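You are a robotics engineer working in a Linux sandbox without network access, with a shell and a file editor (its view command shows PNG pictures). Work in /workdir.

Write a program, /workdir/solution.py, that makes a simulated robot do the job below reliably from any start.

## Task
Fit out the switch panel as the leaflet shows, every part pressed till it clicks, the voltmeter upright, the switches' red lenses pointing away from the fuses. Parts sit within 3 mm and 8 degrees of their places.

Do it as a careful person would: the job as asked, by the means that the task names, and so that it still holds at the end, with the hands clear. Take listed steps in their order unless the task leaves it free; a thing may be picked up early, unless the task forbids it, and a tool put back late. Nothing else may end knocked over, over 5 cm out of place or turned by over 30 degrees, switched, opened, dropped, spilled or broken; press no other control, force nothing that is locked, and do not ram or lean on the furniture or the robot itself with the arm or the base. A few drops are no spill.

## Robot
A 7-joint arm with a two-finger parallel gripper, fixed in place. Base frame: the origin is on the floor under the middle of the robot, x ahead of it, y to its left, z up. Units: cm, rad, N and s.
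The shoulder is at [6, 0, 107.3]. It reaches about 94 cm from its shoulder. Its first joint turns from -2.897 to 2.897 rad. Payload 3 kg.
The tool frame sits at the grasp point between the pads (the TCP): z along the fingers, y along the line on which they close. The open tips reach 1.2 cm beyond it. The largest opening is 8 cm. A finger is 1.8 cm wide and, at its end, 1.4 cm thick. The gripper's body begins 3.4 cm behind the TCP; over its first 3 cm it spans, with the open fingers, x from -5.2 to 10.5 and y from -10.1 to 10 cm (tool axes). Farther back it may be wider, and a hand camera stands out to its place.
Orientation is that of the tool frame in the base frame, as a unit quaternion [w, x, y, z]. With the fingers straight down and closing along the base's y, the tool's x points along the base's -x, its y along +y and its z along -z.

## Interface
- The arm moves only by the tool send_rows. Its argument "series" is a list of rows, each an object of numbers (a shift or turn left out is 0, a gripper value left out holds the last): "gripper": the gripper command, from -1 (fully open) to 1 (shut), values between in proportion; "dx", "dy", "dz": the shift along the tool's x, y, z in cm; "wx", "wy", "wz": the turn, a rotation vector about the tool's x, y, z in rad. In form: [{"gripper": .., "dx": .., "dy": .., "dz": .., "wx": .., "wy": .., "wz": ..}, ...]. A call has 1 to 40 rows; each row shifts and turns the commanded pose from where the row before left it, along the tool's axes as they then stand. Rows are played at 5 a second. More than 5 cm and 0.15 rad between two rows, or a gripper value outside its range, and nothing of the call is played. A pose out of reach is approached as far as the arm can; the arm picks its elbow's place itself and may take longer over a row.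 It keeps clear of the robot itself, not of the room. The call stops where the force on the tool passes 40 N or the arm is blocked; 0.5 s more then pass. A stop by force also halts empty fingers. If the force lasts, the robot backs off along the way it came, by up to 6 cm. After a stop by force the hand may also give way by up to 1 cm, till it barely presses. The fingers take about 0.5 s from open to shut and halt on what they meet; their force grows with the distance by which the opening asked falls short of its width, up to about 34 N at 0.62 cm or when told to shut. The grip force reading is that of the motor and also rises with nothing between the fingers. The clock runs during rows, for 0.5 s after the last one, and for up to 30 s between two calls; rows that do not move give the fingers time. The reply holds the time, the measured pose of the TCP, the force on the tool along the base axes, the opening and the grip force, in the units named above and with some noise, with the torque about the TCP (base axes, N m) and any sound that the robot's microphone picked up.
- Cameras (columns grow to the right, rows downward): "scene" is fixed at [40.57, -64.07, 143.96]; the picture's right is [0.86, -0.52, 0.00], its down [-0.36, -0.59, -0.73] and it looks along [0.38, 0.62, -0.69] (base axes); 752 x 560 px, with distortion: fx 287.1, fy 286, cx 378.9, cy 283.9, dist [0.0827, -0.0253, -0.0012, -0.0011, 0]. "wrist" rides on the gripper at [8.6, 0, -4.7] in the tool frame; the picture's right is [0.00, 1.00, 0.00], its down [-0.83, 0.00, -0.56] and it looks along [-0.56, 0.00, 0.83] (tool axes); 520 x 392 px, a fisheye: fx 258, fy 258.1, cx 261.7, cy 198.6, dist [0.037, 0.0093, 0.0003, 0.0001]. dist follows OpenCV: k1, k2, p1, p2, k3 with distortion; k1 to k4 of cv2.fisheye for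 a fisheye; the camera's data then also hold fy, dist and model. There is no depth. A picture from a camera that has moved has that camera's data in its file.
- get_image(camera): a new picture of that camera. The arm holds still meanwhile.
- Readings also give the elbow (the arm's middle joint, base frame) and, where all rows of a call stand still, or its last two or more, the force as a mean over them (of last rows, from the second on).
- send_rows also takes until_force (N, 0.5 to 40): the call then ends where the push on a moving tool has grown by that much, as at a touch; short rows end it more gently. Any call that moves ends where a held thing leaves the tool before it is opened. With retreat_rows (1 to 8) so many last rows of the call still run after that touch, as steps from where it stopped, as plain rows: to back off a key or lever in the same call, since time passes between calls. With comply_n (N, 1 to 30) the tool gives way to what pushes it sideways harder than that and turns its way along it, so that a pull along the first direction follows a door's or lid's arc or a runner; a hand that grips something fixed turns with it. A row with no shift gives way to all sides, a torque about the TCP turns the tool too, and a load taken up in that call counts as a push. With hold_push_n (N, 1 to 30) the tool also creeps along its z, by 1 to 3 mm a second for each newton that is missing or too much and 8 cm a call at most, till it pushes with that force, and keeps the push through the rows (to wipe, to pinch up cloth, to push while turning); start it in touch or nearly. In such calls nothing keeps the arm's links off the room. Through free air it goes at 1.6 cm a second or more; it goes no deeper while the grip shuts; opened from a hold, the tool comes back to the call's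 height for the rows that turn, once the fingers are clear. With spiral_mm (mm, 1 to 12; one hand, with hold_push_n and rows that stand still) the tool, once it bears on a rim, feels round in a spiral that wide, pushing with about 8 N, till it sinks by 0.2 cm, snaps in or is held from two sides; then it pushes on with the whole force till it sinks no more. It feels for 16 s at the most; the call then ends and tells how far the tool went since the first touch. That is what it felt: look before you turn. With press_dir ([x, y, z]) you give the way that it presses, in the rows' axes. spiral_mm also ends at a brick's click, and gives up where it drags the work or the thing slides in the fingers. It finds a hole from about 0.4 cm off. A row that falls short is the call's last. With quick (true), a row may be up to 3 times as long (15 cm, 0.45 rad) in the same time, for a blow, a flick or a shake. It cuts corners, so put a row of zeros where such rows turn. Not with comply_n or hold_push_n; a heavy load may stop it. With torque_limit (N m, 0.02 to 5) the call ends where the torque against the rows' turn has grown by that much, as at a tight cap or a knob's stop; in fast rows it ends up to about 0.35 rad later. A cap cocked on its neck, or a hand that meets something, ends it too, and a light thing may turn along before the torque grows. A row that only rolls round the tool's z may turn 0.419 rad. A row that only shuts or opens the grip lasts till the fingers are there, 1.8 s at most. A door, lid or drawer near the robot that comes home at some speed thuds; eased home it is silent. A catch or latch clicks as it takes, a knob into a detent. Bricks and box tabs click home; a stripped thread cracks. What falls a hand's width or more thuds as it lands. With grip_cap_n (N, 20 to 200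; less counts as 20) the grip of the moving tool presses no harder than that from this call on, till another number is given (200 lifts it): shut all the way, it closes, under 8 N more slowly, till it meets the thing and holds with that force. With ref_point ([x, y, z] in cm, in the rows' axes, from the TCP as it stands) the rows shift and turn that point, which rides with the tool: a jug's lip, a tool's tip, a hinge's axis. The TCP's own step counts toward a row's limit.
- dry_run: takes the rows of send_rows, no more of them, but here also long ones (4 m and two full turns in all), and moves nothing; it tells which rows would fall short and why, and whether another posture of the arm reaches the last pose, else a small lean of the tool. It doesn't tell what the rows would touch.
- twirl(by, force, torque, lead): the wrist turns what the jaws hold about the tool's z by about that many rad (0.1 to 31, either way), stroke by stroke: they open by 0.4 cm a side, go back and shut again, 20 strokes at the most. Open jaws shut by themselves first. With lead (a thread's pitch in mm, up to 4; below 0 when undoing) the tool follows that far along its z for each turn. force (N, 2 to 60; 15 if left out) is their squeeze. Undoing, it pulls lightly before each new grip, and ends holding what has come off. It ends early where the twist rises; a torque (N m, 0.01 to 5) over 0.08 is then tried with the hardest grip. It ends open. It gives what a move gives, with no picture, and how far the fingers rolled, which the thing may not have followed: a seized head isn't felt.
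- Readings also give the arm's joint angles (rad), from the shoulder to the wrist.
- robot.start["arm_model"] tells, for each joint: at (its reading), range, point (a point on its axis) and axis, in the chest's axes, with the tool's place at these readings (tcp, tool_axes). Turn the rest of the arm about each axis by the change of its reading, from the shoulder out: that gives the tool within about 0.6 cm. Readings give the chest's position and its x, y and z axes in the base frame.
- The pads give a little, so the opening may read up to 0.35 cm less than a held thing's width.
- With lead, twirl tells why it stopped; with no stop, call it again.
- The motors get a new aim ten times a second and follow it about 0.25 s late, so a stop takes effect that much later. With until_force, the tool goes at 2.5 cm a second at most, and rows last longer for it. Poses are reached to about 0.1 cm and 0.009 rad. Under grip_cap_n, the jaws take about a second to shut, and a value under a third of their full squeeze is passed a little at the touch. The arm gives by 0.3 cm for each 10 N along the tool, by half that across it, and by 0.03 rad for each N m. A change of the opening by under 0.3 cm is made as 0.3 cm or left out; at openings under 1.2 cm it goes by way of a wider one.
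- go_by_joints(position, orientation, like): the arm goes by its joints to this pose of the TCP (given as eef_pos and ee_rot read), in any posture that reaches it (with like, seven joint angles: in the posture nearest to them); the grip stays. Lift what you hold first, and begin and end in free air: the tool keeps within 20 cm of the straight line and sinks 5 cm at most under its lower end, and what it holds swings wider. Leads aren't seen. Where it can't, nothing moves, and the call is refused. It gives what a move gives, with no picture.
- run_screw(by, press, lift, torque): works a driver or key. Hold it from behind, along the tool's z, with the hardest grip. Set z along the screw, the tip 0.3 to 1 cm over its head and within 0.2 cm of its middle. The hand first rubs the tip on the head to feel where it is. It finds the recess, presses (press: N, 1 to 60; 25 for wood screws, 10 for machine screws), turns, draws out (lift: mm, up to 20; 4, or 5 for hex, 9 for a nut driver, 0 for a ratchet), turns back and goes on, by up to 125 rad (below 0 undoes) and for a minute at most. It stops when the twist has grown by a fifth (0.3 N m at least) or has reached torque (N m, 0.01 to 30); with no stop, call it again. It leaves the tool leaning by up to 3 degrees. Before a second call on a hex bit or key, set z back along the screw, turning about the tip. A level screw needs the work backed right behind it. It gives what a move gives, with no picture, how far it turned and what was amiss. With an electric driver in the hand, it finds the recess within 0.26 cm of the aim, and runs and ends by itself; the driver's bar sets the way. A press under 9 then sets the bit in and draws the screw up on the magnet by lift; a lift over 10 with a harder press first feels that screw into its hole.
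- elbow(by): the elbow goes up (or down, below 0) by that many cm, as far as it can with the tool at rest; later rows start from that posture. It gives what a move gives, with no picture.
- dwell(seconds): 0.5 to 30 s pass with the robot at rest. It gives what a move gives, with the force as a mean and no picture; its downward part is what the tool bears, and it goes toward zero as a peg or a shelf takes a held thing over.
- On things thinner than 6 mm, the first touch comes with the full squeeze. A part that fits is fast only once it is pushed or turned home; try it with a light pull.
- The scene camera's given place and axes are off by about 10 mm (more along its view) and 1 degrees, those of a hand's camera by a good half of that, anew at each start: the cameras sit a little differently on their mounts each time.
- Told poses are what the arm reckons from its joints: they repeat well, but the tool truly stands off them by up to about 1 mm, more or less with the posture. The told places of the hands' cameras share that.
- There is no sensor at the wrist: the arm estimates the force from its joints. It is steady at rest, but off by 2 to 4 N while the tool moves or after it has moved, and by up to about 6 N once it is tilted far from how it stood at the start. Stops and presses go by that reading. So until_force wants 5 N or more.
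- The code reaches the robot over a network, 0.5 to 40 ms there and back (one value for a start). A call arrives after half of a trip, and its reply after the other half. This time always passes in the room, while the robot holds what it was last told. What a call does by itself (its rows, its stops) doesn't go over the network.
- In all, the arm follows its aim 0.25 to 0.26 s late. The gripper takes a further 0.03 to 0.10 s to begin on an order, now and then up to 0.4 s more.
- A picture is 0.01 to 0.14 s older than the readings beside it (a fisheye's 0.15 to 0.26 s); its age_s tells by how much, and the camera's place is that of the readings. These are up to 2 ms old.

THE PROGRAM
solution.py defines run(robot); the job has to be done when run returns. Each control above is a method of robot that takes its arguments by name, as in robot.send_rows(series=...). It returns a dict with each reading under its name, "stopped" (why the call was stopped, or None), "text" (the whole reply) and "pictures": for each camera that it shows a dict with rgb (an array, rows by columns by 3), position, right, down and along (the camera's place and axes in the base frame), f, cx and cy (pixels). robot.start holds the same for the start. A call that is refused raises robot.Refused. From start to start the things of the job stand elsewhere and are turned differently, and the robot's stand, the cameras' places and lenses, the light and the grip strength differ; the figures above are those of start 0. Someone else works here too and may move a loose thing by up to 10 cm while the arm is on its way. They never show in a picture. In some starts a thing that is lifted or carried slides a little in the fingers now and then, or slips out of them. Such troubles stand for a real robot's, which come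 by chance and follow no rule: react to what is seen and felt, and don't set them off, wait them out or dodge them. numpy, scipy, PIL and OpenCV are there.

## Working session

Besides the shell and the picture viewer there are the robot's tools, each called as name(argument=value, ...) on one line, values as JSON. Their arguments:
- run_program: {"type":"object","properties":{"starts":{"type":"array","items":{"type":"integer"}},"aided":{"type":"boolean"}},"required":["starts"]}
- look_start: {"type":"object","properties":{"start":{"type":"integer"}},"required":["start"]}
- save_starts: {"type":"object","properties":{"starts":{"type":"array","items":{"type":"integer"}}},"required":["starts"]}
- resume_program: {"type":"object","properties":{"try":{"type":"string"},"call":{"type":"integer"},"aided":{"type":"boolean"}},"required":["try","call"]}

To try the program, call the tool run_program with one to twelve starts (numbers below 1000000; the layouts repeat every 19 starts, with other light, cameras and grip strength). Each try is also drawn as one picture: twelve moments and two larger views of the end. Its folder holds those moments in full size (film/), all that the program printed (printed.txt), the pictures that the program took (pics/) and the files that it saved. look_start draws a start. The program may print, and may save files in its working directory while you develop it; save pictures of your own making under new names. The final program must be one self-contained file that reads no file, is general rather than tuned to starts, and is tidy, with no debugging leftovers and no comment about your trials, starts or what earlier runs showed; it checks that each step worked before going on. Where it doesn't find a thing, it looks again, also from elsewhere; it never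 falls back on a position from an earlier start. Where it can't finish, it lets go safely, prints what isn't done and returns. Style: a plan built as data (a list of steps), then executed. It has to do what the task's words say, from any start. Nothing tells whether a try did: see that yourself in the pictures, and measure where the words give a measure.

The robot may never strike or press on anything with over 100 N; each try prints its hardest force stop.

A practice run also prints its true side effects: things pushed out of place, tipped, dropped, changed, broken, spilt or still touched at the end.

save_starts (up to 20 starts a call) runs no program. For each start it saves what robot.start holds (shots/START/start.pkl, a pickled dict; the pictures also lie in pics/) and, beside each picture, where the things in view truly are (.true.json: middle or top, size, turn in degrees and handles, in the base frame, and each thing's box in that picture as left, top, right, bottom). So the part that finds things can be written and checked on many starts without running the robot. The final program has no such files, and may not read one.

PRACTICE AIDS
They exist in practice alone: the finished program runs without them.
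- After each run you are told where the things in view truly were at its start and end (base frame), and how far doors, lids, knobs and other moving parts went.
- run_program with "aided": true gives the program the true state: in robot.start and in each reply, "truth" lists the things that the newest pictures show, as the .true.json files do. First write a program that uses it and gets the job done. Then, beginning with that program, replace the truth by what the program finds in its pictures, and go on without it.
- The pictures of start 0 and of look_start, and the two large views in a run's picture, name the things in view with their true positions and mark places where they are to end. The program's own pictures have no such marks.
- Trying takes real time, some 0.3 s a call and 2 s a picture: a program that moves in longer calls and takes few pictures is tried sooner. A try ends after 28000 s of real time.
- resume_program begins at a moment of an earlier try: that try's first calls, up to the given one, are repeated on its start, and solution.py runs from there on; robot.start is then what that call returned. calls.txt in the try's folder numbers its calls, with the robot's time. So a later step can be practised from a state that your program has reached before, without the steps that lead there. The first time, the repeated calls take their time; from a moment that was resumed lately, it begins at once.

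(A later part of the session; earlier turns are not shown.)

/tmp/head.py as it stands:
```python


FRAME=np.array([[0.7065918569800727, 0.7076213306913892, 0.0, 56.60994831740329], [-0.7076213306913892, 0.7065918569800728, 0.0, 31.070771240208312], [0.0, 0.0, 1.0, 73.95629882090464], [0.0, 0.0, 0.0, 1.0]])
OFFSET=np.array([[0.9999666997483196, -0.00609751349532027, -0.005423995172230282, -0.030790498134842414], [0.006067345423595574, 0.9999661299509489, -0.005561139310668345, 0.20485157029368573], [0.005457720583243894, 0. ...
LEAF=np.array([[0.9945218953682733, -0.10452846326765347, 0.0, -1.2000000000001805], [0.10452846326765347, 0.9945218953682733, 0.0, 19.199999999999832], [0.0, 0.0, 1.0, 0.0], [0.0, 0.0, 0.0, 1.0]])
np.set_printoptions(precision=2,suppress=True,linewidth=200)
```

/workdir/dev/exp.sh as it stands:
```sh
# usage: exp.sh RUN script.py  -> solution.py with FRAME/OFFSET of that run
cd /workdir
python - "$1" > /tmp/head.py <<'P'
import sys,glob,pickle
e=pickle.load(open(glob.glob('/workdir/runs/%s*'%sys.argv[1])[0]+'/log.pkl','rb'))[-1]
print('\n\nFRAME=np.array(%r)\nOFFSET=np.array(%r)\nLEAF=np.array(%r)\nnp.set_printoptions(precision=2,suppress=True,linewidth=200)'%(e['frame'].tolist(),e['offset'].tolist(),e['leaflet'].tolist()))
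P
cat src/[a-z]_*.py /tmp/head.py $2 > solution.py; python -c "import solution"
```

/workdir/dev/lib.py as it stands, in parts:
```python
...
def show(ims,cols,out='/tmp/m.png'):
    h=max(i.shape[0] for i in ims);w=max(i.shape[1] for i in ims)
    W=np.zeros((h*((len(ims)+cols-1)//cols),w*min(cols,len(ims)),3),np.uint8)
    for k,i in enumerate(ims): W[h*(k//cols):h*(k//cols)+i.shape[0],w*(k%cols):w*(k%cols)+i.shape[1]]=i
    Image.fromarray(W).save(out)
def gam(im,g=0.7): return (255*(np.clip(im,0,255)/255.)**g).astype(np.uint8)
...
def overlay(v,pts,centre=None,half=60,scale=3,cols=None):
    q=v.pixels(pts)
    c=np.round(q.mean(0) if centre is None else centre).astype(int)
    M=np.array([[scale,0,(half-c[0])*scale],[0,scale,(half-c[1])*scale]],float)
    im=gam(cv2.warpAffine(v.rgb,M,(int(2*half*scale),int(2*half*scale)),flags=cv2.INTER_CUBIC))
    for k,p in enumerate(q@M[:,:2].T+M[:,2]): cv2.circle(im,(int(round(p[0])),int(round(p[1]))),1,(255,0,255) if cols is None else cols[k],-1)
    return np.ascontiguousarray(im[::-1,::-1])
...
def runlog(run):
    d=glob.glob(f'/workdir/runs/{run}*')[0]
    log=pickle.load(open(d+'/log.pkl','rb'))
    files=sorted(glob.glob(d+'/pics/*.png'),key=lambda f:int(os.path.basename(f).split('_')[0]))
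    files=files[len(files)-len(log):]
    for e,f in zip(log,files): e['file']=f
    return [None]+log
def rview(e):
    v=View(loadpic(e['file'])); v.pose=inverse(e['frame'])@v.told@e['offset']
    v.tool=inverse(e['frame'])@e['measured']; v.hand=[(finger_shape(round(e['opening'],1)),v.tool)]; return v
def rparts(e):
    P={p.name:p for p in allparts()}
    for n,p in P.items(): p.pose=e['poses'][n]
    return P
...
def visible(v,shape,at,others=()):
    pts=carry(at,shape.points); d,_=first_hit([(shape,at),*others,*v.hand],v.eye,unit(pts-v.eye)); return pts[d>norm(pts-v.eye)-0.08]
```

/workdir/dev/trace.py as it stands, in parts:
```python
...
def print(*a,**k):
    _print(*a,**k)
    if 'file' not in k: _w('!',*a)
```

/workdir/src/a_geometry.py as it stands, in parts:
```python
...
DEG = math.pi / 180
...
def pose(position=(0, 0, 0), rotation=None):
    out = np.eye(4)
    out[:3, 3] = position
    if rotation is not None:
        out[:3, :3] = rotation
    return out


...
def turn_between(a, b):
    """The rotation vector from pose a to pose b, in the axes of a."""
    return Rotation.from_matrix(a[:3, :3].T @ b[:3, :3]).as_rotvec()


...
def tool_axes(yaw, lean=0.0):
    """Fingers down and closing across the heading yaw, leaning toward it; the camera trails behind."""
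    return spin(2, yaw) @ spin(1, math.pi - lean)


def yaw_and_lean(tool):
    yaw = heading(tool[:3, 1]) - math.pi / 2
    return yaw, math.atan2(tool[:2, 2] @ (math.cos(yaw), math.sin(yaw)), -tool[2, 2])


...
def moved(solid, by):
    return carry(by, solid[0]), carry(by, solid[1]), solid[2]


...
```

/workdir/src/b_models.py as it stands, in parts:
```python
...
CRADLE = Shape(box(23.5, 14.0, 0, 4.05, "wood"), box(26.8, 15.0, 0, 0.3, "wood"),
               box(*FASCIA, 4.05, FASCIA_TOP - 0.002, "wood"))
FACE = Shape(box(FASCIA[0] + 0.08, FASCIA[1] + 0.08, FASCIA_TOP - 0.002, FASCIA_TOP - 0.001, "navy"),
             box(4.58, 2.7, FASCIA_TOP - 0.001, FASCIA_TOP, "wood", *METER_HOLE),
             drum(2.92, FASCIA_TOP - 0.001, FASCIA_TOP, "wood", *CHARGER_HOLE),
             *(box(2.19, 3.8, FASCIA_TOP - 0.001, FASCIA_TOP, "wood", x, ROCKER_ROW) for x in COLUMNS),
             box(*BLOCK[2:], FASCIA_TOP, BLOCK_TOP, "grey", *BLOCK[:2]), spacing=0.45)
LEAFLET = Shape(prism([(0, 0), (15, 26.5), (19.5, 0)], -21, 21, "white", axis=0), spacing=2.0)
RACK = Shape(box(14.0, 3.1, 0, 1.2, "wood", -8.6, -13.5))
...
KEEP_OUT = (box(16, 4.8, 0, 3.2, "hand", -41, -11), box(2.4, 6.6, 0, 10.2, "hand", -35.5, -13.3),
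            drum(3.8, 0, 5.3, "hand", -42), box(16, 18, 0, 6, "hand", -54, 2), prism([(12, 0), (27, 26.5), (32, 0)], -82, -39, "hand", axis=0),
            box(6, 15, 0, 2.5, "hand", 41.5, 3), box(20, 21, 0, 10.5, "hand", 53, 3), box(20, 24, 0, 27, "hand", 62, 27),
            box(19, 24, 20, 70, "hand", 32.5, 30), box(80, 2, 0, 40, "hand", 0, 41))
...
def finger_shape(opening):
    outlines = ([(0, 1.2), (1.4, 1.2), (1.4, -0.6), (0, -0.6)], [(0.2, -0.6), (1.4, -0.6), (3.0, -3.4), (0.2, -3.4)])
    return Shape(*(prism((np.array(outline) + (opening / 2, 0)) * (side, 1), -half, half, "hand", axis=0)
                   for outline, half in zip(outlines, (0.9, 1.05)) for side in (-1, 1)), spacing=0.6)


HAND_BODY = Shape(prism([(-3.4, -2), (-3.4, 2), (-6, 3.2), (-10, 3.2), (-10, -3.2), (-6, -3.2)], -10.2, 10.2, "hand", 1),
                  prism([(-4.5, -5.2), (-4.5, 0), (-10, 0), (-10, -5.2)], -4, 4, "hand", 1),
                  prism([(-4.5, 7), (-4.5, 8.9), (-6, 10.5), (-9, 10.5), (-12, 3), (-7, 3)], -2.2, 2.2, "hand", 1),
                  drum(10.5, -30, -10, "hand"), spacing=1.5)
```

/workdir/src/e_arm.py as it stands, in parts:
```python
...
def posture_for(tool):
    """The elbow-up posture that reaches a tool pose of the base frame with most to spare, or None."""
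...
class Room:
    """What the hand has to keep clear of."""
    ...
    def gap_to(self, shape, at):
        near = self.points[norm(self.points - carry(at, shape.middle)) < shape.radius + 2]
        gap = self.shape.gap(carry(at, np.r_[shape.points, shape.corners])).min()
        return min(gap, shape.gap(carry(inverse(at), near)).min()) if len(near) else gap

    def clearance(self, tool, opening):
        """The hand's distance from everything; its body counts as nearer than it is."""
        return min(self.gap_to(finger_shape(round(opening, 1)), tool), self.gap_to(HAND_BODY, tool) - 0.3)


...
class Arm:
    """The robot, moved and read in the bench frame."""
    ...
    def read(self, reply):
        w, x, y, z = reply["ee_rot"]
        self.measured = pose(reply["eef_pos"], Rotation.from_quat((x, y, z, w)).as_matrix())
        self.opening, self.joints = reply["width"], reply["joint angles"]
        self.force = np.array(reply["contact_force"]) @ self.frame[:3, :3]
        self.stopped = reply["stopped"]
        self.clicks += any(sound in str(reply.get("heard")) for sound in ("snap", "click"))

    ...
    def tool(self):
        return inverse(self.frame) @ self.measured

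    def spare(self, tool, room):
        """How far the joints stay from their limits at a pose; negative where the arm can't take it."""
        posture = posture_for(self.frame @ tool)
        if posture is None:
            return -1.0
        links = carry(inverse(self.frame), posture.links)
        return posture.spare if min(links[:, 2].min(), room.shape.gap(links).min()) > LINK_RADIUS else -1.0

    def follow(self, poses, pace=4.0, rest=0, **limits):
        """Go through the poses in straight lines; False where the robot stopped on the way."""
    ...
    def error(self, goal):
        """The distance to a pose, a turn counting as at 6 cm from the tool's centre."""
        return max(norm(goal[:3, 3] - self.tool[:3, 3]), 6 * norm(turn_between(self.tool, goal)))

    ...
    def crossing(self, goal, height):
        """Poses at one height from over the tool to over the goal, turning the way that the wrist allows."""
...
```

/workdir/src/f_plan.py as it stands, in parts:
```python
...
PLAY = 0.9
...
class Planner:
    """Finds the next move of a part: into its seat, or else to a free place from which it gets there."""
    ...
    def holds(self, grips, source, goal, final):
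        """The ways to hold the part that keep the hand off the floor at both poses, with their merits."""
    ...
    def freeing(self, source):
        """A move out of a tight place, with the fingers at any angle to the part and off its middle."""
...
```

run_program(starts=[1,3,7,8], aided=true)

```text
start 1: the program ran to its end; ended at 524 s after 315 calls; force stops 0; side effects: none; picture: runs/022_start1/film.png
truly, at the start (base frame, cm): battery voltmeter middle [29.6, 34.7, 75.4], turned 74.0 degrees; round charger middle [56.1, 48.0, 75.7], turned -14.0 degrees; yellow rocker switch middle [73.0, 19.9, 75.2], turned -106.0 degrees; green rocker switch middle [81.9, 21.4, 75.2], turned -144.0 degrees; white rocker switch middle [66.7, 3.2, 75.2], turned -65.0 degrees; orange blade fuse middle [49.0, 48.7, 74.3], turned -101.0 degrees; red blade fuse middle [43.3, 49.8, 74.3], turned -114.0 degrees; blue blade fuse middle [68.5, 37.7, 74.3], turned 144.0 degrees; clear fuse cover middle [56.2, 14.1, 75.2], turned -41.0 degrees; black dust cap middle [34.9, 46.1, 75.0], turned 25.0 degrees; switch panel fascia middle [56.6, 31.1, 78.2], turned -45.0 degrees
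truly, at the end (base frame, cm): battery voltmeter middle [54.0, 37.6, 77.7], turned -45.0 degrees; round charger middle [50.3, 33.9, 77.5], turned -43.0 degrees; yellow rocker switch middle [57.3, 33.8, 79.3], turned -45.0 degrees; green rocker switch middle [60.6, 30.6, 77.9], turned -45.0 degrees; white rocker switch middle [63.4, 27.7, 77.9], turned -44.0 degrees; orange blade fuse middle [49.0, 48.7, 74.3], turned -101.0 degrees; red blade fuse middle [43.3, 49.8, 74.3], turned -114.0 degrees; blue blade fuse middle [68.5, 37.7, 74.3], turned 144.0 degrees; clear fuse cover middle [56.2, 14.1, 75.2], turned -41.0 degrees; black dust cap middle [34.9, 46.1, 75.0], turned 25.0 degrees; switch panel fascia middle [56.6, 31.1, 78.2], turned -45.0 degrees; leaflet middle [74.7, 52.9, 87.3], turned -38.0 degrees; swivel spout middle [22.1, 46.8, 79.3], turned -45.0 degrees; black riser middle [26.9, 60.8, 76.6], turned -45.0 degrees; red inlet valve middle [19.8, 52.3, 76.0], turned -45.0 degrees
Setback: the yellow switch doesn't click.
Setback: the yellow switch doesn't click.
Setback: the yellow switch doesn't click.
Setback: the yellow switch doesn't click.
Setback: the yellow switch doesn't click.
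Setback: the yellow switch doesn't click.
Not done: fit the yellow switch, fit the blue fuse, fit the red fuse, fit the orange fuse, fit the dust cap, fit the fuse cover, inspect the panel
unfitted ['yellow switch', 'blue fuse', 'red fuse', 'orange fuse', 'dust cap', 'fuse cover'] calls 315 cpu 60

start 3: the program ran to its end; ended at 361 s after 205 calls; force stops 0; side effects: none; picture: runs/022_start3/film.png
truly, at the start (base frame, cm): battery voltmeter middle [84.5, 13.4, 75.4], turned -137.0 degrees; round charger middle [89.5, 20.2, 75.7], turned 96.0 degrees; yellow rocker switch middle [59.9, -22.7, 75.2], turned -16.0 degrees; green rocker switch middle [77.6, -18.0, 75.2], turned -90.0 degrees; white rocker switch middle [72.3, -26.3, 75.2], turned -17.0 degrees; orange blade fuse middle [60.8, 20.1, 74.3], turned -39.0 degrees; red blade fuse middle [52.4, 13.8, 74.3], turned 70.0 degrees; blue blade fuse middle [83.0, -11.6, 74.3], turned -83.0 degrees; clear fuse cover middle [58.3, -10.2, 75.2], turned 107.0 degrees; black dust cap middle [69.9, 16.4, 75.0], turned 92.0 degrees; swivel spout middle [58.7, 32.5, 79.3], turned -90.0 degrees
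truly, at the end (base frame, cm): battery voltmeter middle [74.7, 3.4, 77.7], turned -90.0 degrees; round charger middle [69.5, 3.4, 77.5], turned 103.0 degrees; yellow rocker switch middle [59.9, -22.7, 75.2], turned -16.0 degrees; green rocker switch middle [71.0, -25.9, 75.2], turned -90.0 degrees; white rocker switch middle [74.4, -10.2, 77.9], turned -90.0 degrees; orange blade fuse middle [60.8, 20.1, 74.3], turned -39.0 degrees; red blade fuse middle [52.4, 13.8, 74.3], turned 70.0 degrees; blue blade fuse middle [83.0, -11.6, 74.3], turned -83.0 degrees; clear fuse cover middle [58.3, -10.2, 75.2], turned 107.0 degrees; black dust cap middle [69.9, 16.4, 75.0], turned 92.0 degrees; walnut wedge middle [70.7, -42.5, 75.1], turned 0.0 degrees; switch panel fascia middle [72.0, -3.0, 78.2], turned -90.0 degrees; walnut wedge middle [79.7, -42.5, 75.1], turned 0.0 degrees; black divider middle [75.0, -48.5, 77.6], turned 0.0 degrees; birch side panel middle [75.0, -54.0, 79.5], turned 0.0 degrees; leaflet middle [101.5, -8.7, 87.3], turned -86.0 degrees
Setback: the arm was stopped on its way: stopped in row 8: the held thing left the tool; the commanded pose is now the measured one.
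Setback: there is no free way for the hand.
Setback: there is no free way for the hand.
Setback: there is no free way for the hand.
Setback: there is no free way for the hand.
Setback: there is no free way for the hand.
Setback: there is no free way for the hand.
Not done: fit the green switch, fit the yellow switch, fit the blue fuse, fit the red fuse, fit the orange fuse, fit the dust cap, fit the fuse cover, inspect the panel
unfitted ['green switch', 'yellow switch', 'blue fuse', 'red fuse', 'orange fuse', 'dust cap', 'fuse cover'] calls 205 cpu 90

start 7: the program ran to its end; ended at 461 s after 268 calls; force stops 0; side effects: none; picture: runs/022_start7/film.png
truly, at the start (base frame, cm): battery voltmeter middle [69.3, 20.7, 75.4], turned -18.0 degrees; round charger middle [59.6, 19.5, 75.7], turned 105.0 degrees; yellow rocker switch middle [62.5, -23.5, 75.2], turned 133.0 degrees; green rocker switch middle [69.6, -30.7, 75.2], turned 64.0 degrees; white rocker switch middle [69.9, -23.4, 75.2], turned -74.0 degrees; orange blade fuse middle [69.6, 15.2, 74.3], turned 83.0 degrees; red blade fuse middle [64.0, 3.5, 74.4], turned -91.0 degrees; blue blade fuse middle [75.8, 11.2, 74.5], turned -96.0 degrees; clear fuse cover middle [59.4, -11.5, 75.2], turned -103.0 degrees; black dust cap middle [53.7, 0.1, 75.0], turned 166.0 degrees; switch panel fascia middle [72.0, -3.0, 78.2], turned -90.0 degrees; swivel spout middle [58.7, 32.5, 79.3], turned -90.0 degrees
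truly, at the end (base frame, cm): battery voltmeter middle [74.7, 3.4, 77.7], turned -90.0 degrees; round charger middle [69.5, 3.4, 77.5], turned 93.0 degrees; yellow rocker switch middle [74.4, -2.2, 77.9], turned -90.0 degrees; green rocker switch middle [74.4, -6.2, 77.9], turned -90.0 degrees; white rocker switch middle [74.4, -10.2, 77.9], turned -90.0 degrees; orange blade fuse middle [69.6, 15.2, 74.3], turned 83.0 degrees; red blade fuse middle [64.0, 3.5, 74.4], turned -91.0 degrees; blue blade fuse middle [75.8, 11.2, 74.5], turned -96.0 degrees; clear fuse cover middle [59.4, -11.5, 75.2], turned -103.0 degrees; black dust cap middle [53.7, 0.1, 75.0], turned 166.0 degrees; switch panel fascia middle [72.0, -3.0, 78.2], turned -90.0 degrees; leaflet middle [92.0, -4.8, 87.3], turned -89.0 degrees; swivel spout middle [58.7, 32.5, 79.3], turned -90.0 degrees; black riser middle [72.0, 39.0, 76.6], turned -90.0 degrees; red inlet valve middle [61.0, 38.0, 76.0], turned -90.0 degrees; yellow outlet valve middle [61.0, 43.0, 76.0], turned -90.0 degrees
Setback: there is no way to take the blue fuse.
Setback: there is no way to take the blue fuse.
Setback: there is no way to take the blue fuse.
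Setback: there is no way to take the blue fuse.
Setback: there is no way to take the blue fuse.
Setback: there is no way to take the blue fuse.
Not done: fit the blue fuse, fit the red fuse, fit the orange fuse, fit the dust cap, fit the fuse cover, inspect the panel
unfitted ['blue fuse', 'red fuse', 'orange fuse', 'dust cap', 'fuse cover'] calls 268 cpu 111

start 8: the program ran to its end; ended at 275 s after 210 calls; force stops 1, the hardest at 48 N; side effects: rocker white is still touched; picture: runs/022_start8/film.png
truly, at the start (base frame, cm): battery voltmeter middle [4.7, 78.4, 75.4], turned -76.0 degrees; round charger middle [26.2, 45.9, 75.7], turned 94.0 degrees; yellow rocker switch middle [45.2, 39.6, 75.2], turned -135.0 degrees; green rocker switch middle [48.2, 46.2, 75.2], turned -68.0 degrees; white rocker switch middle [40.4, 28.9, 75.2], turned 1.0 degrees; orange blade fuse middle [31.3, 72.8, 74.3], turned -166.0 degrees; red blade fuse middle [44.9, 55.4, 74.3], turned -65.0 degrees; blue blade fuse middle [6.2, 61.0, 74.3], turned -175.0 degrees; clear fuse cover middle [31.3, 35.7, 75.2], turned 124.0 degrees; black dust cap middle [17.4, 74.2, 75.0], turned -64.0 degrees; walnut wedge middle [58.8, 27.0, 75.1], turned 45.0 degrees; black divider middle [66.1, 25.8, 77.6], turned 45.0 degrees; switch panel fascia middle [31.8, 55.9, 78.2], turned -45.0 degrees; walnut wedge middle [65.2, 33.4, 75.1], turned 45.0 degrees; birch side panel middle [70.0, 21.9, 79.5], turned 45.0 degrees
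truly, at the end (base frame, cm): battery voltmeter middle [29.2, 62.3, 77.7], turned -45.0 degrees; round charger middle [25.5, 58.6, 77.5], turned -46.0 degrees; yellow rocker switch middle [45.2, 39.6, 75.2], turned -135.0 degrees; green rocker switch middle [48.2, 46.2, 75.2], turned -68.0 degrees; white rocker switch middle [34.1, 27.4, 89.5], turned -72.0 degrees; orange blade fuse middle [31.3, 72.8, 74.3], turned -166.0 degrees; red blade fuse middle [44.9, 55.4, 74.3], turned -65.0 degrees; blue blade fuse middle [6.2, 61.0, 74.3], turned -175.0 degrees; clear fuse cover middle [32.5, 36.8, 75.2], turned 132.0 degrees; black dust cap middle [17.4, 74.2, 75.0], turned -64.0 degrees; walnut wedge middle [58.8, 27.0, 75.1], turned 45.0 degrees; switch panel fascia middle [31.8, 55.9, 78.2], turned -45.0 degrees; black divider middle [66.1, 25.8, 77.6], turned 45.0 degrees; walnut wedge middle [65.2, 33.4, 75.1], turned 45.0 degrees; birch side panel middle [70.0, 21.9, 79.5], turned 45.0 degrees; oak guard rail middle [65.4, 4.6, 74.4], turned -45.0 degrees
Setback: the arm was stopped on its way: stopped in row 16: the force on the tool passed its limit at 48 N (the readings are from after the stop); the commanded pose is now the measured one.
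Setback: the arm found no posture: it found no way there; nothing moved.
Setback: the arm found no posture: it found no way there; nothing moved.
Setback: the arm found no posture: it found no way there; nothing moved.
Setback: the arm found no posture: it found no way there; nothing moved.
Setback: the arm found no posture: it found no way there; nothing moved.
Setback: the arm found no posture: it found no way there; nothing moved.
Setback: the arm found no posture: it found no way there; nothing moved.
Setback: the arm found no posture: it found no way there; nothing moved.
Setback: the arm found no posture: it found no way there; nothing moved.
Setback: the arm found no posture: it found no way there; nothing moved.
Setback: the arm found no posture: it found no way there; nothing moved.
Setback: the arm found no posture: it found no way there; nothing moved.
Setback: the arm found no posture: it found no way there; nothing moved.
Setback: the arm found no posture: it found no way there; nothing moved.
Setback: the arm found no posture: it found no way there; nothing moved.
Setback: the arm found no posture: it found no way there; nothing moved.
Setback: the arm found no posture: it found no way there; nothing moved.
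Setback: the arm found no posture: it found no way there; nothing moved.
Setback: the arm found no posture: it found no way there; nothing moved.
Setback: the arm found no posture: it found no way there; nothing moved.
Setback: the arm found no posture: it found no way there; nothing moved.
Setback: the arm found no posture: it found no way there; nothing moved.
Setback: the arm found no posture: it found no way there; nothing moved.
Not done: fit the white switch, fit the green switch, fit the yellow switch, fit the blue fuse, fit the red fuse, fit the orange fuse, fit the dust cap, fit the fuse cover, inspect the panel
unfitted ['white switch', 'green switch', 'yellow switch', 'blue fuse', 'red fuse', 'orange fuse', 'dust cap', 'fuse cover'] calls 187 cpu 46
```

```bash
cd /workdir; echo ---1; awk '/> insert yellow/{f=1} f' runs/022_start1/trace.txt | cut -c1-170 | head -44; echo; grep -h '^# felt\|^# pushed' runs/022*/trace.txt | tr '\n' ';'
```

```text
---1
> insert yellow switch
   228 t395 r2 [-0.9   2.44  9.32] F[0.4 0.9 0.4] w4.28  
   229 picture 28
# hold yellow switch 
      [-0.9   2.44  7.48] yaw -0.3 true-est [-0.12 -0.02  0.03] tyaw 0 tilt 0 
      [-0.96  2.44  6.84] yaw -0.3 true-est [-0.06 -0.02  0.67] tyaw 0 tilt 0 0.62 [ -1.13   0.     0.37 -28.51]
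   230 t397 r4 [-1.89  2.42  9.07] F[ 2.3  1.  -0.7] w4.28  
   231 t415 r3 [-2.23  2.29  7.28] F[ 6.1 14.4  3.7] w4.28  
# felt 0 1.16 [-0.3  -0.11] 0
   232 t416 r3 [-2.23  2.3   7.27] F[ 6.1 13.  10.5] w4.28  
   233 t418 r3 [-2.24  2.31  7.25] F[ 6.4 11.3 17.7] w4.28  
   234 t419 r3 [-2.25  2.32  7.23] F[ 6.3  9.3 24.9] w4.28  
   235 t420 r3 [-2.26  2.3   7.2 ] F[ 6.3  7.4 29.7] w4.28  
   236 t421 r3 [-2.28  2.3   7.18] F[ 6.4  6.7 32.5] w4.28  
# pushed 1.06 0
   237 t423 r5 [-2.27  2.28  7.21] F[ 6.6 13.5  8.9] w4.28  
   238 t424 r3 [-2.26  2.27  7.23] F[ 6.5 14.7  3.8] w4.28  
   239 t425 r3 [-2.27  2.28  7.23] F[ 1.4  1.  -0.9] w5.28  
   240 t426 r3 [-2.28  1.85 11.47] F[ 1.3  0.3 -2. ] w5.28  
> press_home yellow switch
   241 t433 r27 [-0.88  2.41 11.39] F[-0.6  0.2  0.6] w5.28  
   242 t434 r2 [-0.81  2.45  9.74] F[0.3 0.1 0.9] w5.28  
   243 t435 r3 [-0.8   2.44  9.74] F[0.4 0.1 0.4] w3.78  
   244 t438 r20 [-0.83  2.43  8.15] F[0.9 0.4 1.8] w3.78  stopped in row 11: the force on the tool changed by as much as was ask
   245 t439 r12 [-0.83  2.44  8.12] F[-0.4 -0.1  0.5] w3.78  stopped in row 3: the force on the tool changed by as much as was aske
# touch True 1.80
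   246 t440 r3 [-0.76  2.39  7.93] F[-1.   0.3  2.9] w3.78  
   247 t441 r3 [-0.76  2.41  7.92] F[-1.1 -1.3  9. ] w3.80  
   248 t442 r3 [-0.76  2.43  7.91] F[-1.3 -3.3 15.5] w3.84  
   249 t443 r3 [-0.77  2.45  7.9 ] F[-1.6 -5.4 22. ] w3.84  
   250 t444 r3 [-0.78  2.46  7.88] F[-1.9 -7.4 28.2] w3.84  
   251 t446 r3 [-0.78  2.48  7.87] F[-2.2 -9.3 32.2] w3.86  
   252 t447 r3 [-0.78  2.49  7.87] F[-2.3 -7.1 33.5] w3.86  
# pressed 1.55 0
   253 t448 r3 [-0.77  2.35 10.25] F[-0.2  1.6 -1.4] w3.78  
! Setback: the yellow switch doesn't click.
> recover
   254 t448 r1 [-0.78  2.32 14.29] F[ 0.1  0.4 -0.9] w3.78  
> press_home yellow switch
   255 t449 r2 [-0.78  2.46 14.29] F[-1.3  0.3 -1.1] w3.78  
   256 t450 r3 [-0.82  2.42  9.66] F[-0.2  0.2 -0.3] w3.78  
   257 t454 r20 [-0.8   2.42  7.91] F[-0.5 -0.4  1.6] w3.78  stopped in row 12: the force on the tool changed by as much as was ask
   258 t455 r11 [-0.79  2.43  7.9 ] F[ 0.8 -0.2  2. ] w3.78  stopped in row 3: the force on the tool changed by as much as was aske
# touch True 1.58

# felt 0 0.07 [-0.02  0.1 ] 0;# pushed -0.10 1;# felt 0 0.06 [ 0.01 -0.08] 0;# pushed -0.06 1;# felt 0 0.12 [ 0.08 -0.16] 0;# pushed -0.03 1;# felt 0 0.04 [ 0.13 -0.14] 0;# pushed -0.07 1;# felt 0 1.16 [-0.3  -0.11] 0;# pushed 1.06 0;# felt 0 0.07 [-0.   -0.04] 0;# pushed -0.11 1;# felt 0 0.13 [-0.17  0.14] 0;# pushed -0.04 1;# felt 0 0.11 [-0.   -0.06] 0;# pushed -0.00 1;# felt 0 0.03 [-0.03 -0.08] 0;# pushed -0.08 1;# felt 0 0.15 [-0.05  0.03] 0;# pushed 0.00 1;# felt 0 -0.03 [ 0.04 -0.15] 1;# pushed -0.03 1;# felt 0 0.08 [-0.03 -0.11] 0;# pushed -0.04 1;# felt 0 0.11 [ 0.05 -0.13] 0;# pushed -0.03 1;# felt 0 0.05 [ 0.09 -0.05] 0;# pushed -0.11 1;# felt 0 0.10 [-0.03 -0.02] 0;# pushed -0.04 1;
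```

```bash
cd /workdir; echo ---3; awk '/> approach green/{f=1} f' runs/022_start3/trace.txt | cut -c1-200 | head -60; echo ---8;  awk '/> approach white/{f=1} f' runs/022_start8/trace.txt | cut -c1-200 | head -70
```

```text
---3
> approach green switch
# plan green switch stage w4.34 o5.74 rough False merit 3.9 pick [-177.34    0.  ] place [-180.    0.] at [25.   -1.    1.03] hold [0.07 0.   2.71]
   182 t314 r4 [14.33  5.5  10.  ] F[-0.1  0.7 -0.9] w5.28  
   183 t315 r3 [14.3   5.52  5.82] F[-1.1  1.4  0.2] w5.28  
   184 t316 r3 [14.3   5.52  5.83] F[-0.9  1.6  0.1] w7.98  
   185 t317 r2 [14.3   5.52  5.82] F[-0.9  1.6  0. ] w7.98  
   186 picture 29
# spot green switch 
      [sup 16.2 col 0.67 edge 0.80 exp 1.00] [14.92  5.56  1.2 ] yaw 2.5 true-est [ 0.03  0.02 -0.11] tyaw -0 tilt 85
# plan green switch stage w4.34 o5.74 rough False merit 3.8 pick [  2.54 -20.  ] place [  0. -20.] at [25.   -1.    1.03] hold [0.3  0.   2.73]
   187 t329 r27 [14.26  5.54  9.  ] F[-0.8  0.8  0.5] w7.98  
   188 t330 r2 [14.26  5.58  6.14] F[ 0.7 -0.   3.2] w7.98  
   189 t331 r2 [14.26  5.53  6.08] F[ 0.2 -0.2  0.7] w7.98  
   190 picture 30
# spot green switch 
      [sup 10.0 col 0.47 edge 0.78 exp 1.00] [15.    5.57  1.2 ] yaw 2.7 true-est [-0.04  0.01 -0.11] tyaw -0 tilt 85
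> pick green switch
   191 t333 r2 [14.36  5.49  6.09] F[0.  0.  0.5] w7.98  
   192 t334 r3 [14.36  5.49  6.09] F[0.  0.  0.5] w5.79  
   193 t335 r4 [14.34  5.53  4.32] F[-0.1  2.   0.3] w5.79  
   194 t337 r6 [14.3   5.58  1.57] F[-0.3 -1.4  0.5] w5.79  
   195 t338 r3 [14.29  5.57  1.55] F[-0.3 -1.5  0.8] w4.35  
> bring green switch
   196 t340 r4 [22.26 -1.    3.31] F[ 0.6 -1.  -0.5] w4.35  
> put_down green switch
   197 t342 r7 [22.24 -0.95  1.58] F[-0.2  0.2  2.7] w4.35  
   198 t344 r3 [22.31 -1.07  1.48] F[-0.6  1.1  0.8] w5.25  
   199 t346 r3 [22.39 -1.02  6.  ] F[ 0.1  0.1 -0.9] w5.25  
> approach green switch
# plan green switch stage w4.34 o5.74 rough False merit 3.0 pick [-180.  -40.] place [-225.    45.1] at [24.   -2.   -0.04] hold [0.36 0.   3.62]
! Setback: there is no free way for the hand.
> recover
   200 t348 r1 [22.33 -1.    9.98] F[0.3 0.6 1.3] w5.25  
> approach green switch
# plan green switch stage w4.34 o5.74 rough False merit 3.0 pick [-180.  -40.] place [-225.    45.1] at [24.   -2.   -0.04] hold [0.36 0.   3.62]
! Setback: there is no free way for the hand.
> recover
   201 t350 r1 [22.37 -1.06 13.88] F[-1.6 -0.2  0.9] w5.25  
> approach green switch
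# plan green switch stage w4.34 o5.74 rough False merit 3.0 pick [-180.  -40.] place [-225.    45.1] at [24.   -2.   -0.04] hold [0.36 0.   3.62]
! Setback: there is no free way for the hand.
> recover
   202 t353 r1 [22.37 -1.03 17.93] F[-0.1 -0.5 -0.2] w5.25  
> approach green switch
# plan green switch stage w4.34 o5.74 rough False merit 3.0 pick [-180.  -40.] place [-225.    45.1] at [24.   -2.   -0.04] hold [0.36 0.   3.62]
! Setback: there is no free way for the hand.
> recover
   203 t356 r1 [22.41 -1.03 22.02] F[-0.4  1.6  1.1] w5.25  
> approach green switch
# plan green switch stage w4.34 o5.74 rough False merit 3.0 pick [-180.  -40.] place [-225.    45.1] at [24.   -2.   -0.04] hold [0.36 0.   3.62]
! Setback: there is no free way for the hand.
> recover
   204 t359 r1 [22.36 -1.   25.92] F[-0.  -0.3  1.5] w5.25  
> approach green switch
# plan green switch stage w4.34 o5.74 rough False merit 3.0 pick [-180.  -40.] place [-225.    45.1] at [24.   -2.   -0.04] hold [0.36 0.   3.62]
! Setback: there is no free way for the hand.
> recover
   205 t361 r1 [22.43 -1.02 29.98] F[-0.2  0.5  0.6] w5.25  
! Not done: fit the green switch, fit the yellow switch, fit the blue fuse, fit the red fuse, fit the orange fuse, fit the dust cap, fit the fuse cover, inspect the panel
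! unfitted ['green switch', 'yellow switch', 'blue fuse', 'red fuse', 'orange fuse', 'dust cap', 'fuse cover'] calls 205 cpu 90
---8
> approach white switch
# plan white switch stage w4.34 o5.74 rough False merit 3.2 pick [47.3 40. ] place [  0.  -45.1] at [ 28.   -15.    -0.04] hold [1.39 0.   2.82]
   102 t169 r21 [15.42 -8.69 10.06] F[ 0.2 -0.6  1.7] w5.80  
   103 t170 r7 [15.4  -8.69 10.06] F[2.7 0.4 2.1] w5.80  
> change_posture
   104 t170 r2 [15.45 -8.69 10.61] F[ 0.1 -2.1 -0.3] w5.80  
   105 t177 r0 [ 24.59 -13.52  16.07] F[ 0.1 -1.4  0.9] w5.80  
   106 t178 r3 [ 24.64 -13.63   7.14] F[-0.1 -2.  -0.5] w5.80  
   107 t180 r3 [ 24.64 -13.65   7.13] F[-0.3 -1.4 -0.4] w8.00  
   108 t180 r2 [ 24.64 -13.65   7.13] F[-0.2 -1.3 -0.4] w8.00  
   109 picture 18
# spot white switch 
      [sup 22.6 col 0.58 edge 0.65 exp 1.00] [ 24.9  -13.09   1.2 ] yaw 52.9 true-est [ 0.27  0.11 -0.14] tyaw 46 tilt 85
> pick white switch
   110 t190 r40 [ 24.71 -13.59   7.21] F[ 2.4 -2.8  0.2] w8.00  
   111 t194 r13 [ 24.62 -13.57   7.29] F[ 1.6 -1.4  0.5] w8.00  
   112 t196 r6 [ 24.51 -13.73   7.15] F[ 0.1 -1.7  0.5] w8.00  
   113 t198 r3 [ 24.52 -13.73   7.16] F[-0.3 -1.4  0.2] w5.80  
   114 t199 r4 [ 24.42 -13.64   5.36] F[-0.6 -0.3  1.2] w5.80  
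   115 t201 r6 [ 24.39 -13.65   2.72] F[-0.7 -2.4 -0.7] w5.80  
   116 t202 r3 [ 24.39 -13.64   2.72] F[-0.3 -2.3  1.5] w4.36  
> bring white switch
   117 t206 r40 [ 25.07 -14.04   6.33] F[ 2.3 -2.1  0.5] w4.36  
   118 t210 r20 [ 24.27 -14.78   5.68] F[ 1.1 -2.   1.1] w4.36  stopped in row 16: the force on the tool passed its limit at 48 N (the
! Setback: the arm was stopped on its way: stopped in row 16: the force on the tool passed its limit at 48 N (the readings are from after the stop); the commanded pose is now the measured one.
> recover
> bring white switch
   119 t212 r32 [ 24.11 -14.67   5.6 ] F[-0.2 -0.5 -0.1] w4.36  
   120 t213 r27 [ 23.94 -14.69   5.51] F[-0.5 -0.4 -1.1] w4.36  
> change_posture
   121 t214 r2 [ 23.89 -14.68  11.53] F[-2.2  0.1  0.9] w4.36  
! Setback: the arm found no posture: it found no way there; nothing moved.
> recover
> bring white switch
   122 t220 r27 [ 24.15 -14.29  11.48] F[-0.3 -1.6  1.3] w4.36  
   123 t221 r15 [ 24.05 -14.35  11.36] F[-0.4 -1.3  0.8] w4.36  
> change_posture
   124 t222 r2 [ 24.04 -14.55  12.15] F[ 0.1 -1.8 -0.1] w4.36  
! Setback: the arm found no posture: it found no way there; nothing moved.
> recover
> bring white switch
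   125 t223 r15 [ 24.   -14.68  12.01] F[ 1.  -1.1  0.2] w4.36  
   126 t224 r15 [ 23.97 -14.75  11.81] F[-0.1  1.1  1.5] w4.36  
> change_posture
   127 t224 r2 [ 23.87 -14.94  12.64] F[ 1.  -0.9 -0.1] w4.36  
! Setback: the arm found no posture: it found no way there; nothing moved.
> approach white switch
# plan white switch stage w4.34 o5.74 rough False merit 3.6 pick [52.88 40.  ] place [  0.  -45.1] at [ 28.   -15.    -0.04] hold [ 1.39 -0.    2.82]
   128 t226 r15 [ 23.8  -15.08  12.33] F[-0.1 -1.1 -0.4] w4.36  
   129 t227 r14 [ 23.78 -15.25  12.06] F[-0.9 -1.3  0.4] w4.36  
> change_posture
   130 t228 r2 [ 23.75 -15.43  12.86] F[ 1.1 -0.7  0.6] w4.36  
! Setback: the arm found no posture: it found no way there; nothing moved.
> recover
> bring white switch
   131 t229 r14 [ 23.75 -15.41  12.86] F[ 1.1 -0.7  0.6] w4.36  
   132 t230 r14 [ 23.77 -15.41  12.73] F[ 2.3 -0.1  1. ] w4.36  
> change_posture
   133 t230 r2 [ 23.66 -15.56  13.57] F[ 0.3 -1.8 -0.7] w4.36  
! Setback: the arm found no posture: it found no way there; nothing moved.
> recover
> bring white switch
   134 t231 r14 [ 23.69 -15.67  13.44] F[ 0.7 -1.4 -0.6] w4.36  
   135 t232 r14 [ 23.63 -15.7   13.31] F[-0.  -1.4 -0.9] w4.36  
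> change_posture
   136 t233 r2 [ 23.59 -15.91  14.14] F[-0.4 -0.6 -0.5] w4.36  
! Setback: the arm found no posture: it found no way there; nothing moved.
> recover
> bring white switch
   137 t234 r14 [ 23.58 -15.89  13.99] F[-0.1  0.1 -0.8] w4.36  
```

View /workdir/runs/022_start8/film.png

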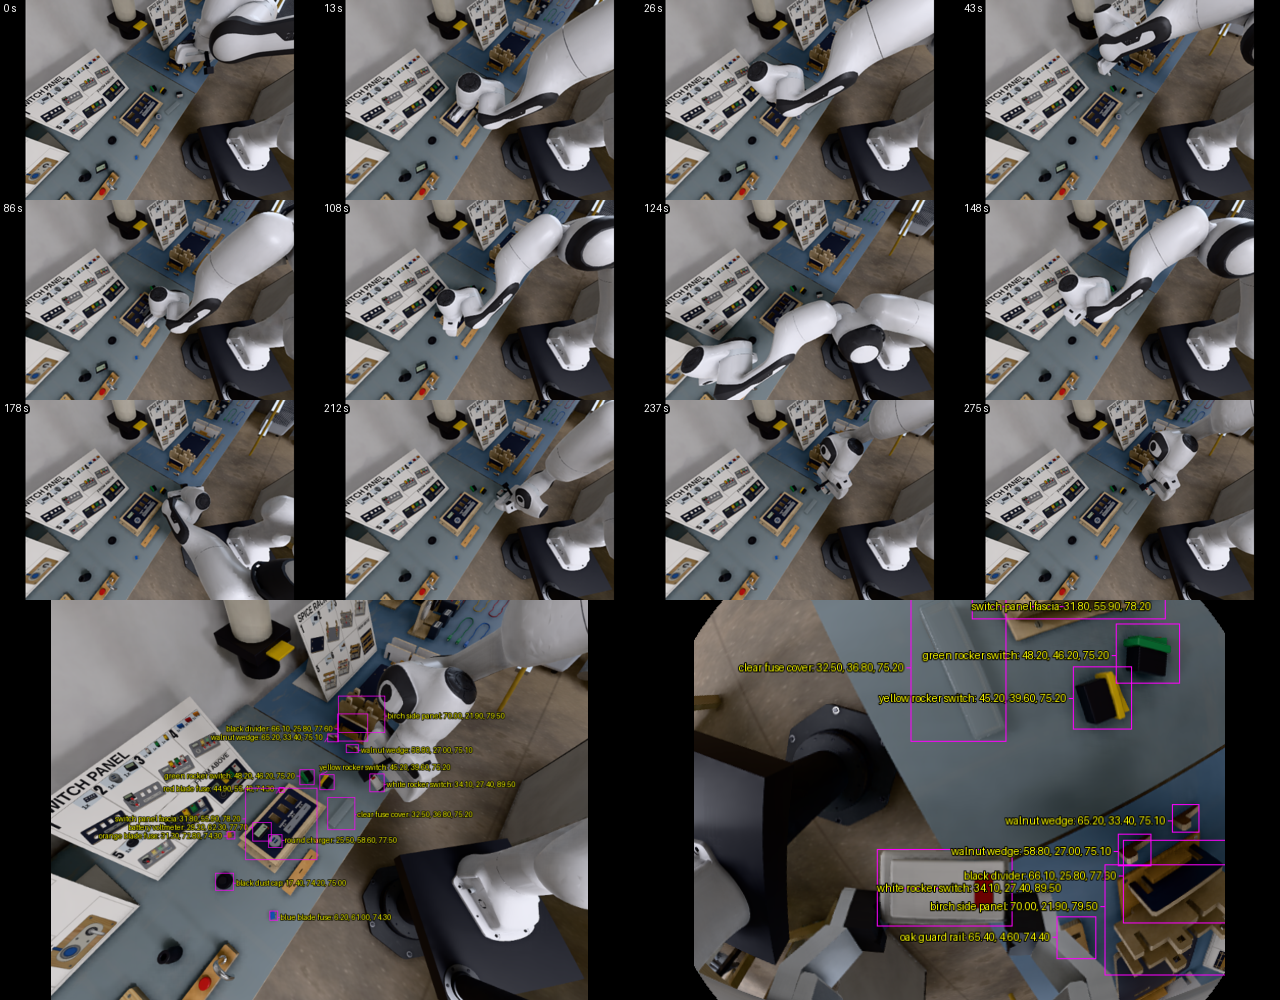

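```bash
cd /workdir; cat > dev/x1.py <<'E'
def run(robot):
    arm=Arm(robot); arm.frame=FRAME
    print(np.array(arm.joints),np.array(yaw_and_lean(arm.tool))/DEG,arm.tool[:3,3])
    goal=pose((24.6,-13.6,10),tool_axes(47.3*DEG,40*DEG))
    print('model',posture_for(FRAME@goal).joints,posture_for(FRAME@goal).spare)
    path=arm.crossing(goal,10)
    rows=[];here=arm.tool
    for there in path[::4]+[path[-1]]:
        rows.append(dict(zip(("dx","dy","dz","wx","wy","wz"),np.r_[(there[:3,3]-here[:3,3])@here[:3,:3],turn_between(here,there)].tolist()))); here=there
    o=robot.dry_run(series=rows); print({k:v for k,v in o.items() if k!='pictures'})
    o=robot.dry_run(series=rows[:2]); print(o['text'])
    for p in path[::3]+[path[-1]]:
        rows=[];here=arm.tool
        arm.follow([p]); q=posture_for(FRAME@p)
        print(np.array(yaw_and_lean(p))/DEG,p[:2,3],'%.1f'%arm.error(p),np.array(arm.joints),q and q.joints)
E
sh dev/exp.sh 022_start8 dev/x1.py
```

```text
(no output)
```

resume_program(try="022_start8", call=101)

```text
start 8: the program ran to its end; ended at 172 s after 10 calls; force stops 0; side effects: none; picture: runs/023_start8/film.png
truly, at the start (base frame, cm): battery voltmeter middle [4.7, 78.4, 75.4], turned -76.0 degrees; round charger middle [26.2, 45.9, 75.7], turned 94.0 degrees; yellow rocker switch middle [45.2, 39.6, 75.2], turned -135.0 degrees; green rocker switch middle [48.2, 46.2, 75.2], turned -68.0 degrees; white rocker switch middle [40.4, 28.9, 75.2], turned 1.0 degrees; orange blade fuse middle [31.3, 72.8, 74.3], turned -166.0 degrees; red blade fuse middle [44.9, 55.4, 74.3], turned -65.0 degrees; blue blade fuse middle [6.2, 61.0, 74.3], turned -175.0 degrees; clear fuse cover middle [31.3, 35.7, 75.2], turned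 124.0 degrees; black dust cap middle [17.4, 74.2, 75.0], turned -64.0 degrees; walnut wedge middle [58.8, 27.0, 75.1], turned 45.0 degrees; black divider middle [66.1, 25.8, 77.6], turned 45.0 degrees; switch panel fascia middle [31.8, 55.9, 78.2], turned -45.0 degrees; walnut wedge middle [65.2, 33.4, 75.1], turned 45.0 degrees; birch side panel middle [70.0, 21.9, 79.5], turned 45.0 degrees
truly, at the end (base frame, cm): battery voltmeter middle [29.2, 62.3, 77.7], turned -45.0 degrees; round charger middle [25.5, 58.6, 77.5], turned -46.0 degrees; yellow rocker switch middle [45.2, 39.6, 75.2], turned -135.0 degrees; green rocker switch middle [48.2, 46.2, 75.2], turned -68.0 degrees; white rocker switch middle [40.4, 28.9, 75.2], turned 1.0 degrees; orange blade fuse middle [31.3, 72.8, 74.3], turned -166.0 degrees; red blade fuse middle [44.9, 55.4, 74.3], turned -65.0 degrees; blue blade fuse middle [6.2, 61.0, 74.3], turned -175.0 degrees; clear fuse cover middle [31.3, 35.7, 75.2], turned 124.0 degrees; black dust cap middle [17.4, 74.2, 75.0], turned -64.0 degrees; switch panel fascia middle [31.8, 55.9, 78.2], turned -45.0 degrees; walnut wedge middle [58.8, 27.0, 75.1], turned 45.0 degrees; walnut wedge middle [65.2, 33.4, 75.1], turned 45.0 degrees; black divider middle [66.1, 25.8, 77.6], turned 45.0 degrees; birch side panel middle [70.0, 21.9, 79.5], turned 45.0 degrees; birch side panel middle [73.9, 18.1, 79.5], turned 45.0 degrees
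[ 0.62  0.79  0.68  1.72 -0.64  0.87 -2.33] [-90.2    0.13] [-6.37  2.66 10.15]
model [ 1.98  0.56 -1.2   2.46 -2.23  0.02 -3.14] 0.2933563189447479
{'stopped': None, 'text': 'would fall short: row 5, 6, 7 (row 5: joint 7 at its end (1 is at the shoulder); short by 3.2 cm and 0.227 rad; another posture of the arm reaches the last pose)', 'would fall short': 'row 5, 6, 7 (row 5: joint 7 at its end (1 is at the shoulder); short by 3.2 cm and 0.227 rad; another posture of the arm reaches the last pose)'}
every row is in reach
[-90.2    0.13] [-6.37  2.66] 0.1 [ 0.62  0.8   0.68  1.71 -0.63  0.87 -2.34] [ 1.21  0.65  0.01  1.75 -0.01  0.74 -2.71]
[-69.57   6.11] [-1.72  0.22] 0.1 [ 0.48  0.76  0.77  1.81 -0.64  0.95 -2.73] [ 1.19  0.58 -0.03  1.84  0.02  0.83 -3.14]
[-48.95  12.09] [ 2.92 -2.21] 0.0 [ 0.39  0.73  0.81  1.89 -0.69  1.05 -3.08] [ 0.48  0.67  0.7   1.89 -0.6   1.01 -3.14]
[-28.32  18.07] [ 7.57 -4.65] 0.1 [ 0.31  0.66  0.84  2.   -0.8   1.1  -3.38] [ 0.2   0.77  0.98  1.98 -0.92  1.18 -3.32]
[-7.7  24.05] [12.21 -7.09] 0.1 [ 0.24  0.56  0.85  2.16 -0.96  1.06 -3.63] [ 2.17  0.79 -1.08  2.21  0.45  0.78  1.71]
[12.93 30.03] [16.86 -9.53] 1.5 [-0.25  1.11  1.38  2.27 -1.57  1.57 -3.65] [ 2.2   0.67 -1.11  2.45  0.18  0.45  1.57]
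[33.55 36.01] [ 21.5  -11.97] 6.8 [-0.24  1.11  1.38  2.27 -1.57  1.57 -3.65] [ 2.18  0.63 -1.22  2.67 -0.42  0.03  1.71]
[47.3 40. ] [ 24.6 -13.6] 10.3 [-0.24  1.11  1.38  2.27 -1.57  1.57 -3.65] [ 1.98  0.56 -1.2   2.46 -2.23  0.02 -3.14]
```

```bash
cd /workdir; export OMP_NUM_THREADS=1 OPENBLAS_NUM_THREADS=1; awk '/> approach blue/{f=1} f' runs/022_start7/trace.txt | grep -v '^   [0-9]* t' | cut -c1-200 | head -14; cat > /tmp/v3.py <<'E'
exec(open('/workdir/dev/lib.py').read())
log=runlog('022_start7'); e=log[-1]; P=rparts(e); p=P['blue fuse']; v=rview(e)
show([overlay(v,visible(v,p.shape,p.pose),None,60,4),gam(v.rgb)[::-1,::-1]],2)
class FA(Arm):
    def __init__(s,F): s.frame=F
room=Room([*CRADLE.solids,FACE.solids[-1],*RACK.solids,*KEEP_OUT,moved(LEAFLET.solids[0],e['leaflet'])]+[moved(x,q.pose) for q in P.values() if q is not p for x in q.shape.solids])
pl=Planner(FA(e['frame']),room,p); print(p.pose)
def T(source,goals,final=False,grips=None):
    for merit,grip,hold in sorted(pl.holds(grips or p.grips,source,source,False),key=lambda o:-o[0])[:400]:
        t=source@hold;o=grip.width+0.5
        f=room.gap_to(finger_shape(round(o,1)),t);b=room.gap_to(HAND_BODY,t)
        if f>0 and b>0.1: print('%.1f w%.2f'%(merit,grip.width),np.array(yaw_and_lean(t)).round(2)/DEG,t[:3,3],'fing %.2f body %.2f own %.2f spare %.2f'%(f,b,pl.own.clearance(hold,grip.width+PLAY),pl.arm.spare(t,room)))
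pl.transfer=T
T(p.pose,None); print('rough'); pl.freeing(p.pose)
E
python /tmp/v3.py | head -30
```

```text
> approach blue fuse
# plan blue fuse None
> find blue fuse
   216 picture 28
# search blue fuse 
      [-14.25   3.93   0.24] yaw -5.7 true-est [ 0.04 -0.21  0.11] tyaw -6 tilt 87
   220 picture 29
# plan blue fuse None
> find blue fuse
   223 picture 30
# search blue fuse 
      [-14.21   3.93   0.24] yaw -5.3 true-est [ 0.   -0.21  0.11] tyaw -6 tilt 87
   227 picture 31
! Setback: there is no way to take the blue fuse.
[[  0.998   0.003  -0.068 -14.175]
 [ -0.068   0.047  -0.997   4.792]
 [  0.      0.999   0.047   0.199]
 [  0.      0.      0.      1.   ]]
rough
```

View /tmp/m.png

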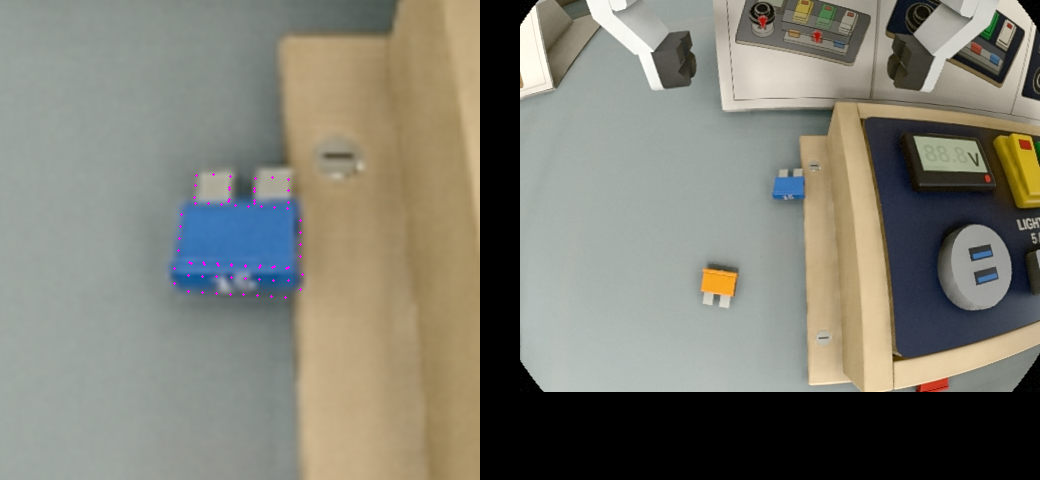

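```bash
cd /workdir; export OMP_NUM_THREADS=1 OPENBLAS_NUM_THREADS=1; sed -i 's/\[:400\]//; s/if f>0 and b>0.1/if f>-0.05 and b>-0.3 and abs(yaw_and_lean(t)[1])<0.4/' /tmp/v3.py; python /tmp/v3.py | head -30
```

```text
[[  0.998   0.003  -0.068 -14.175]
 [ -0.068   0.047  -0.997   4.792]
 [  0.      0.999   0.047   0.199]
 [  0.      0.      0.      1.   ]]
rough
```

```bash
cd /workdir; export OMP_NUM_THREADS=1 OPENBLAS_NUM_THREADS=1; sed -i 's/if f>-0.05 and b>-0.3 and abs(yaw_and_lean(t)\[1\])<0.4/if abs(yaw_and_lean(t)[1])<0.01 and abs(grip.across[2])>-1 and abs(t[0,1])<0.1/' /tmp/v3.py; python /tmp/v3.py | head -30
```

```text
[[  0.998   0.003  -0.068 -14.175]
 [ -0.068   0.047  -0.997   4.792]
 [  0.      0.999   0.047   0.199]
 [  0.      0.      0.      1.   ]]
-0.5 w1.92 [-183.919    0.   ] [-14.24    3.835   1.33 ] fing -0.17 body -1.11 own 0.43 spare 0.78
-0.5 w1.92 [-4.011  0.   ] [-14.24    3.835   1.33 ] fing -0.17 body -1.11 own 0.43 spare 0.38
rough
-0.2 w2.03 [0. 0.] [-14.24    3.828   1.33 ] fing -0.06 body -1.03 own 0.42 spare 0.42
-0.2 w2.03 [-179.909    0.   ] [-14.24    3.828   1.33 ] fing -0.06 body -1.03 own 0.42 spare 0.78
-1.3 w2.01 [0. 0.] [-13.76    3.819   1.33 ] fing -0.17 body -1.01 own 0.43 spare 0.42
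-1.3 w2.01 [-179.909    0.   ] [-13.76    3.819   1.33 ] fing -0.17 body -1.01 own 0.43 spare 0.78
-1.3 w2.01 [0. 0.] [-14.72    3.835   1.33 ] fing 0.42 body -1.05 own 0.44 spare 0.42
-1.3 w2.01 [-179.909    0.   ] [-14.72    3.835   1.33 ] fing 0.42 body -1.05 own 0.44 spare 0.78
```

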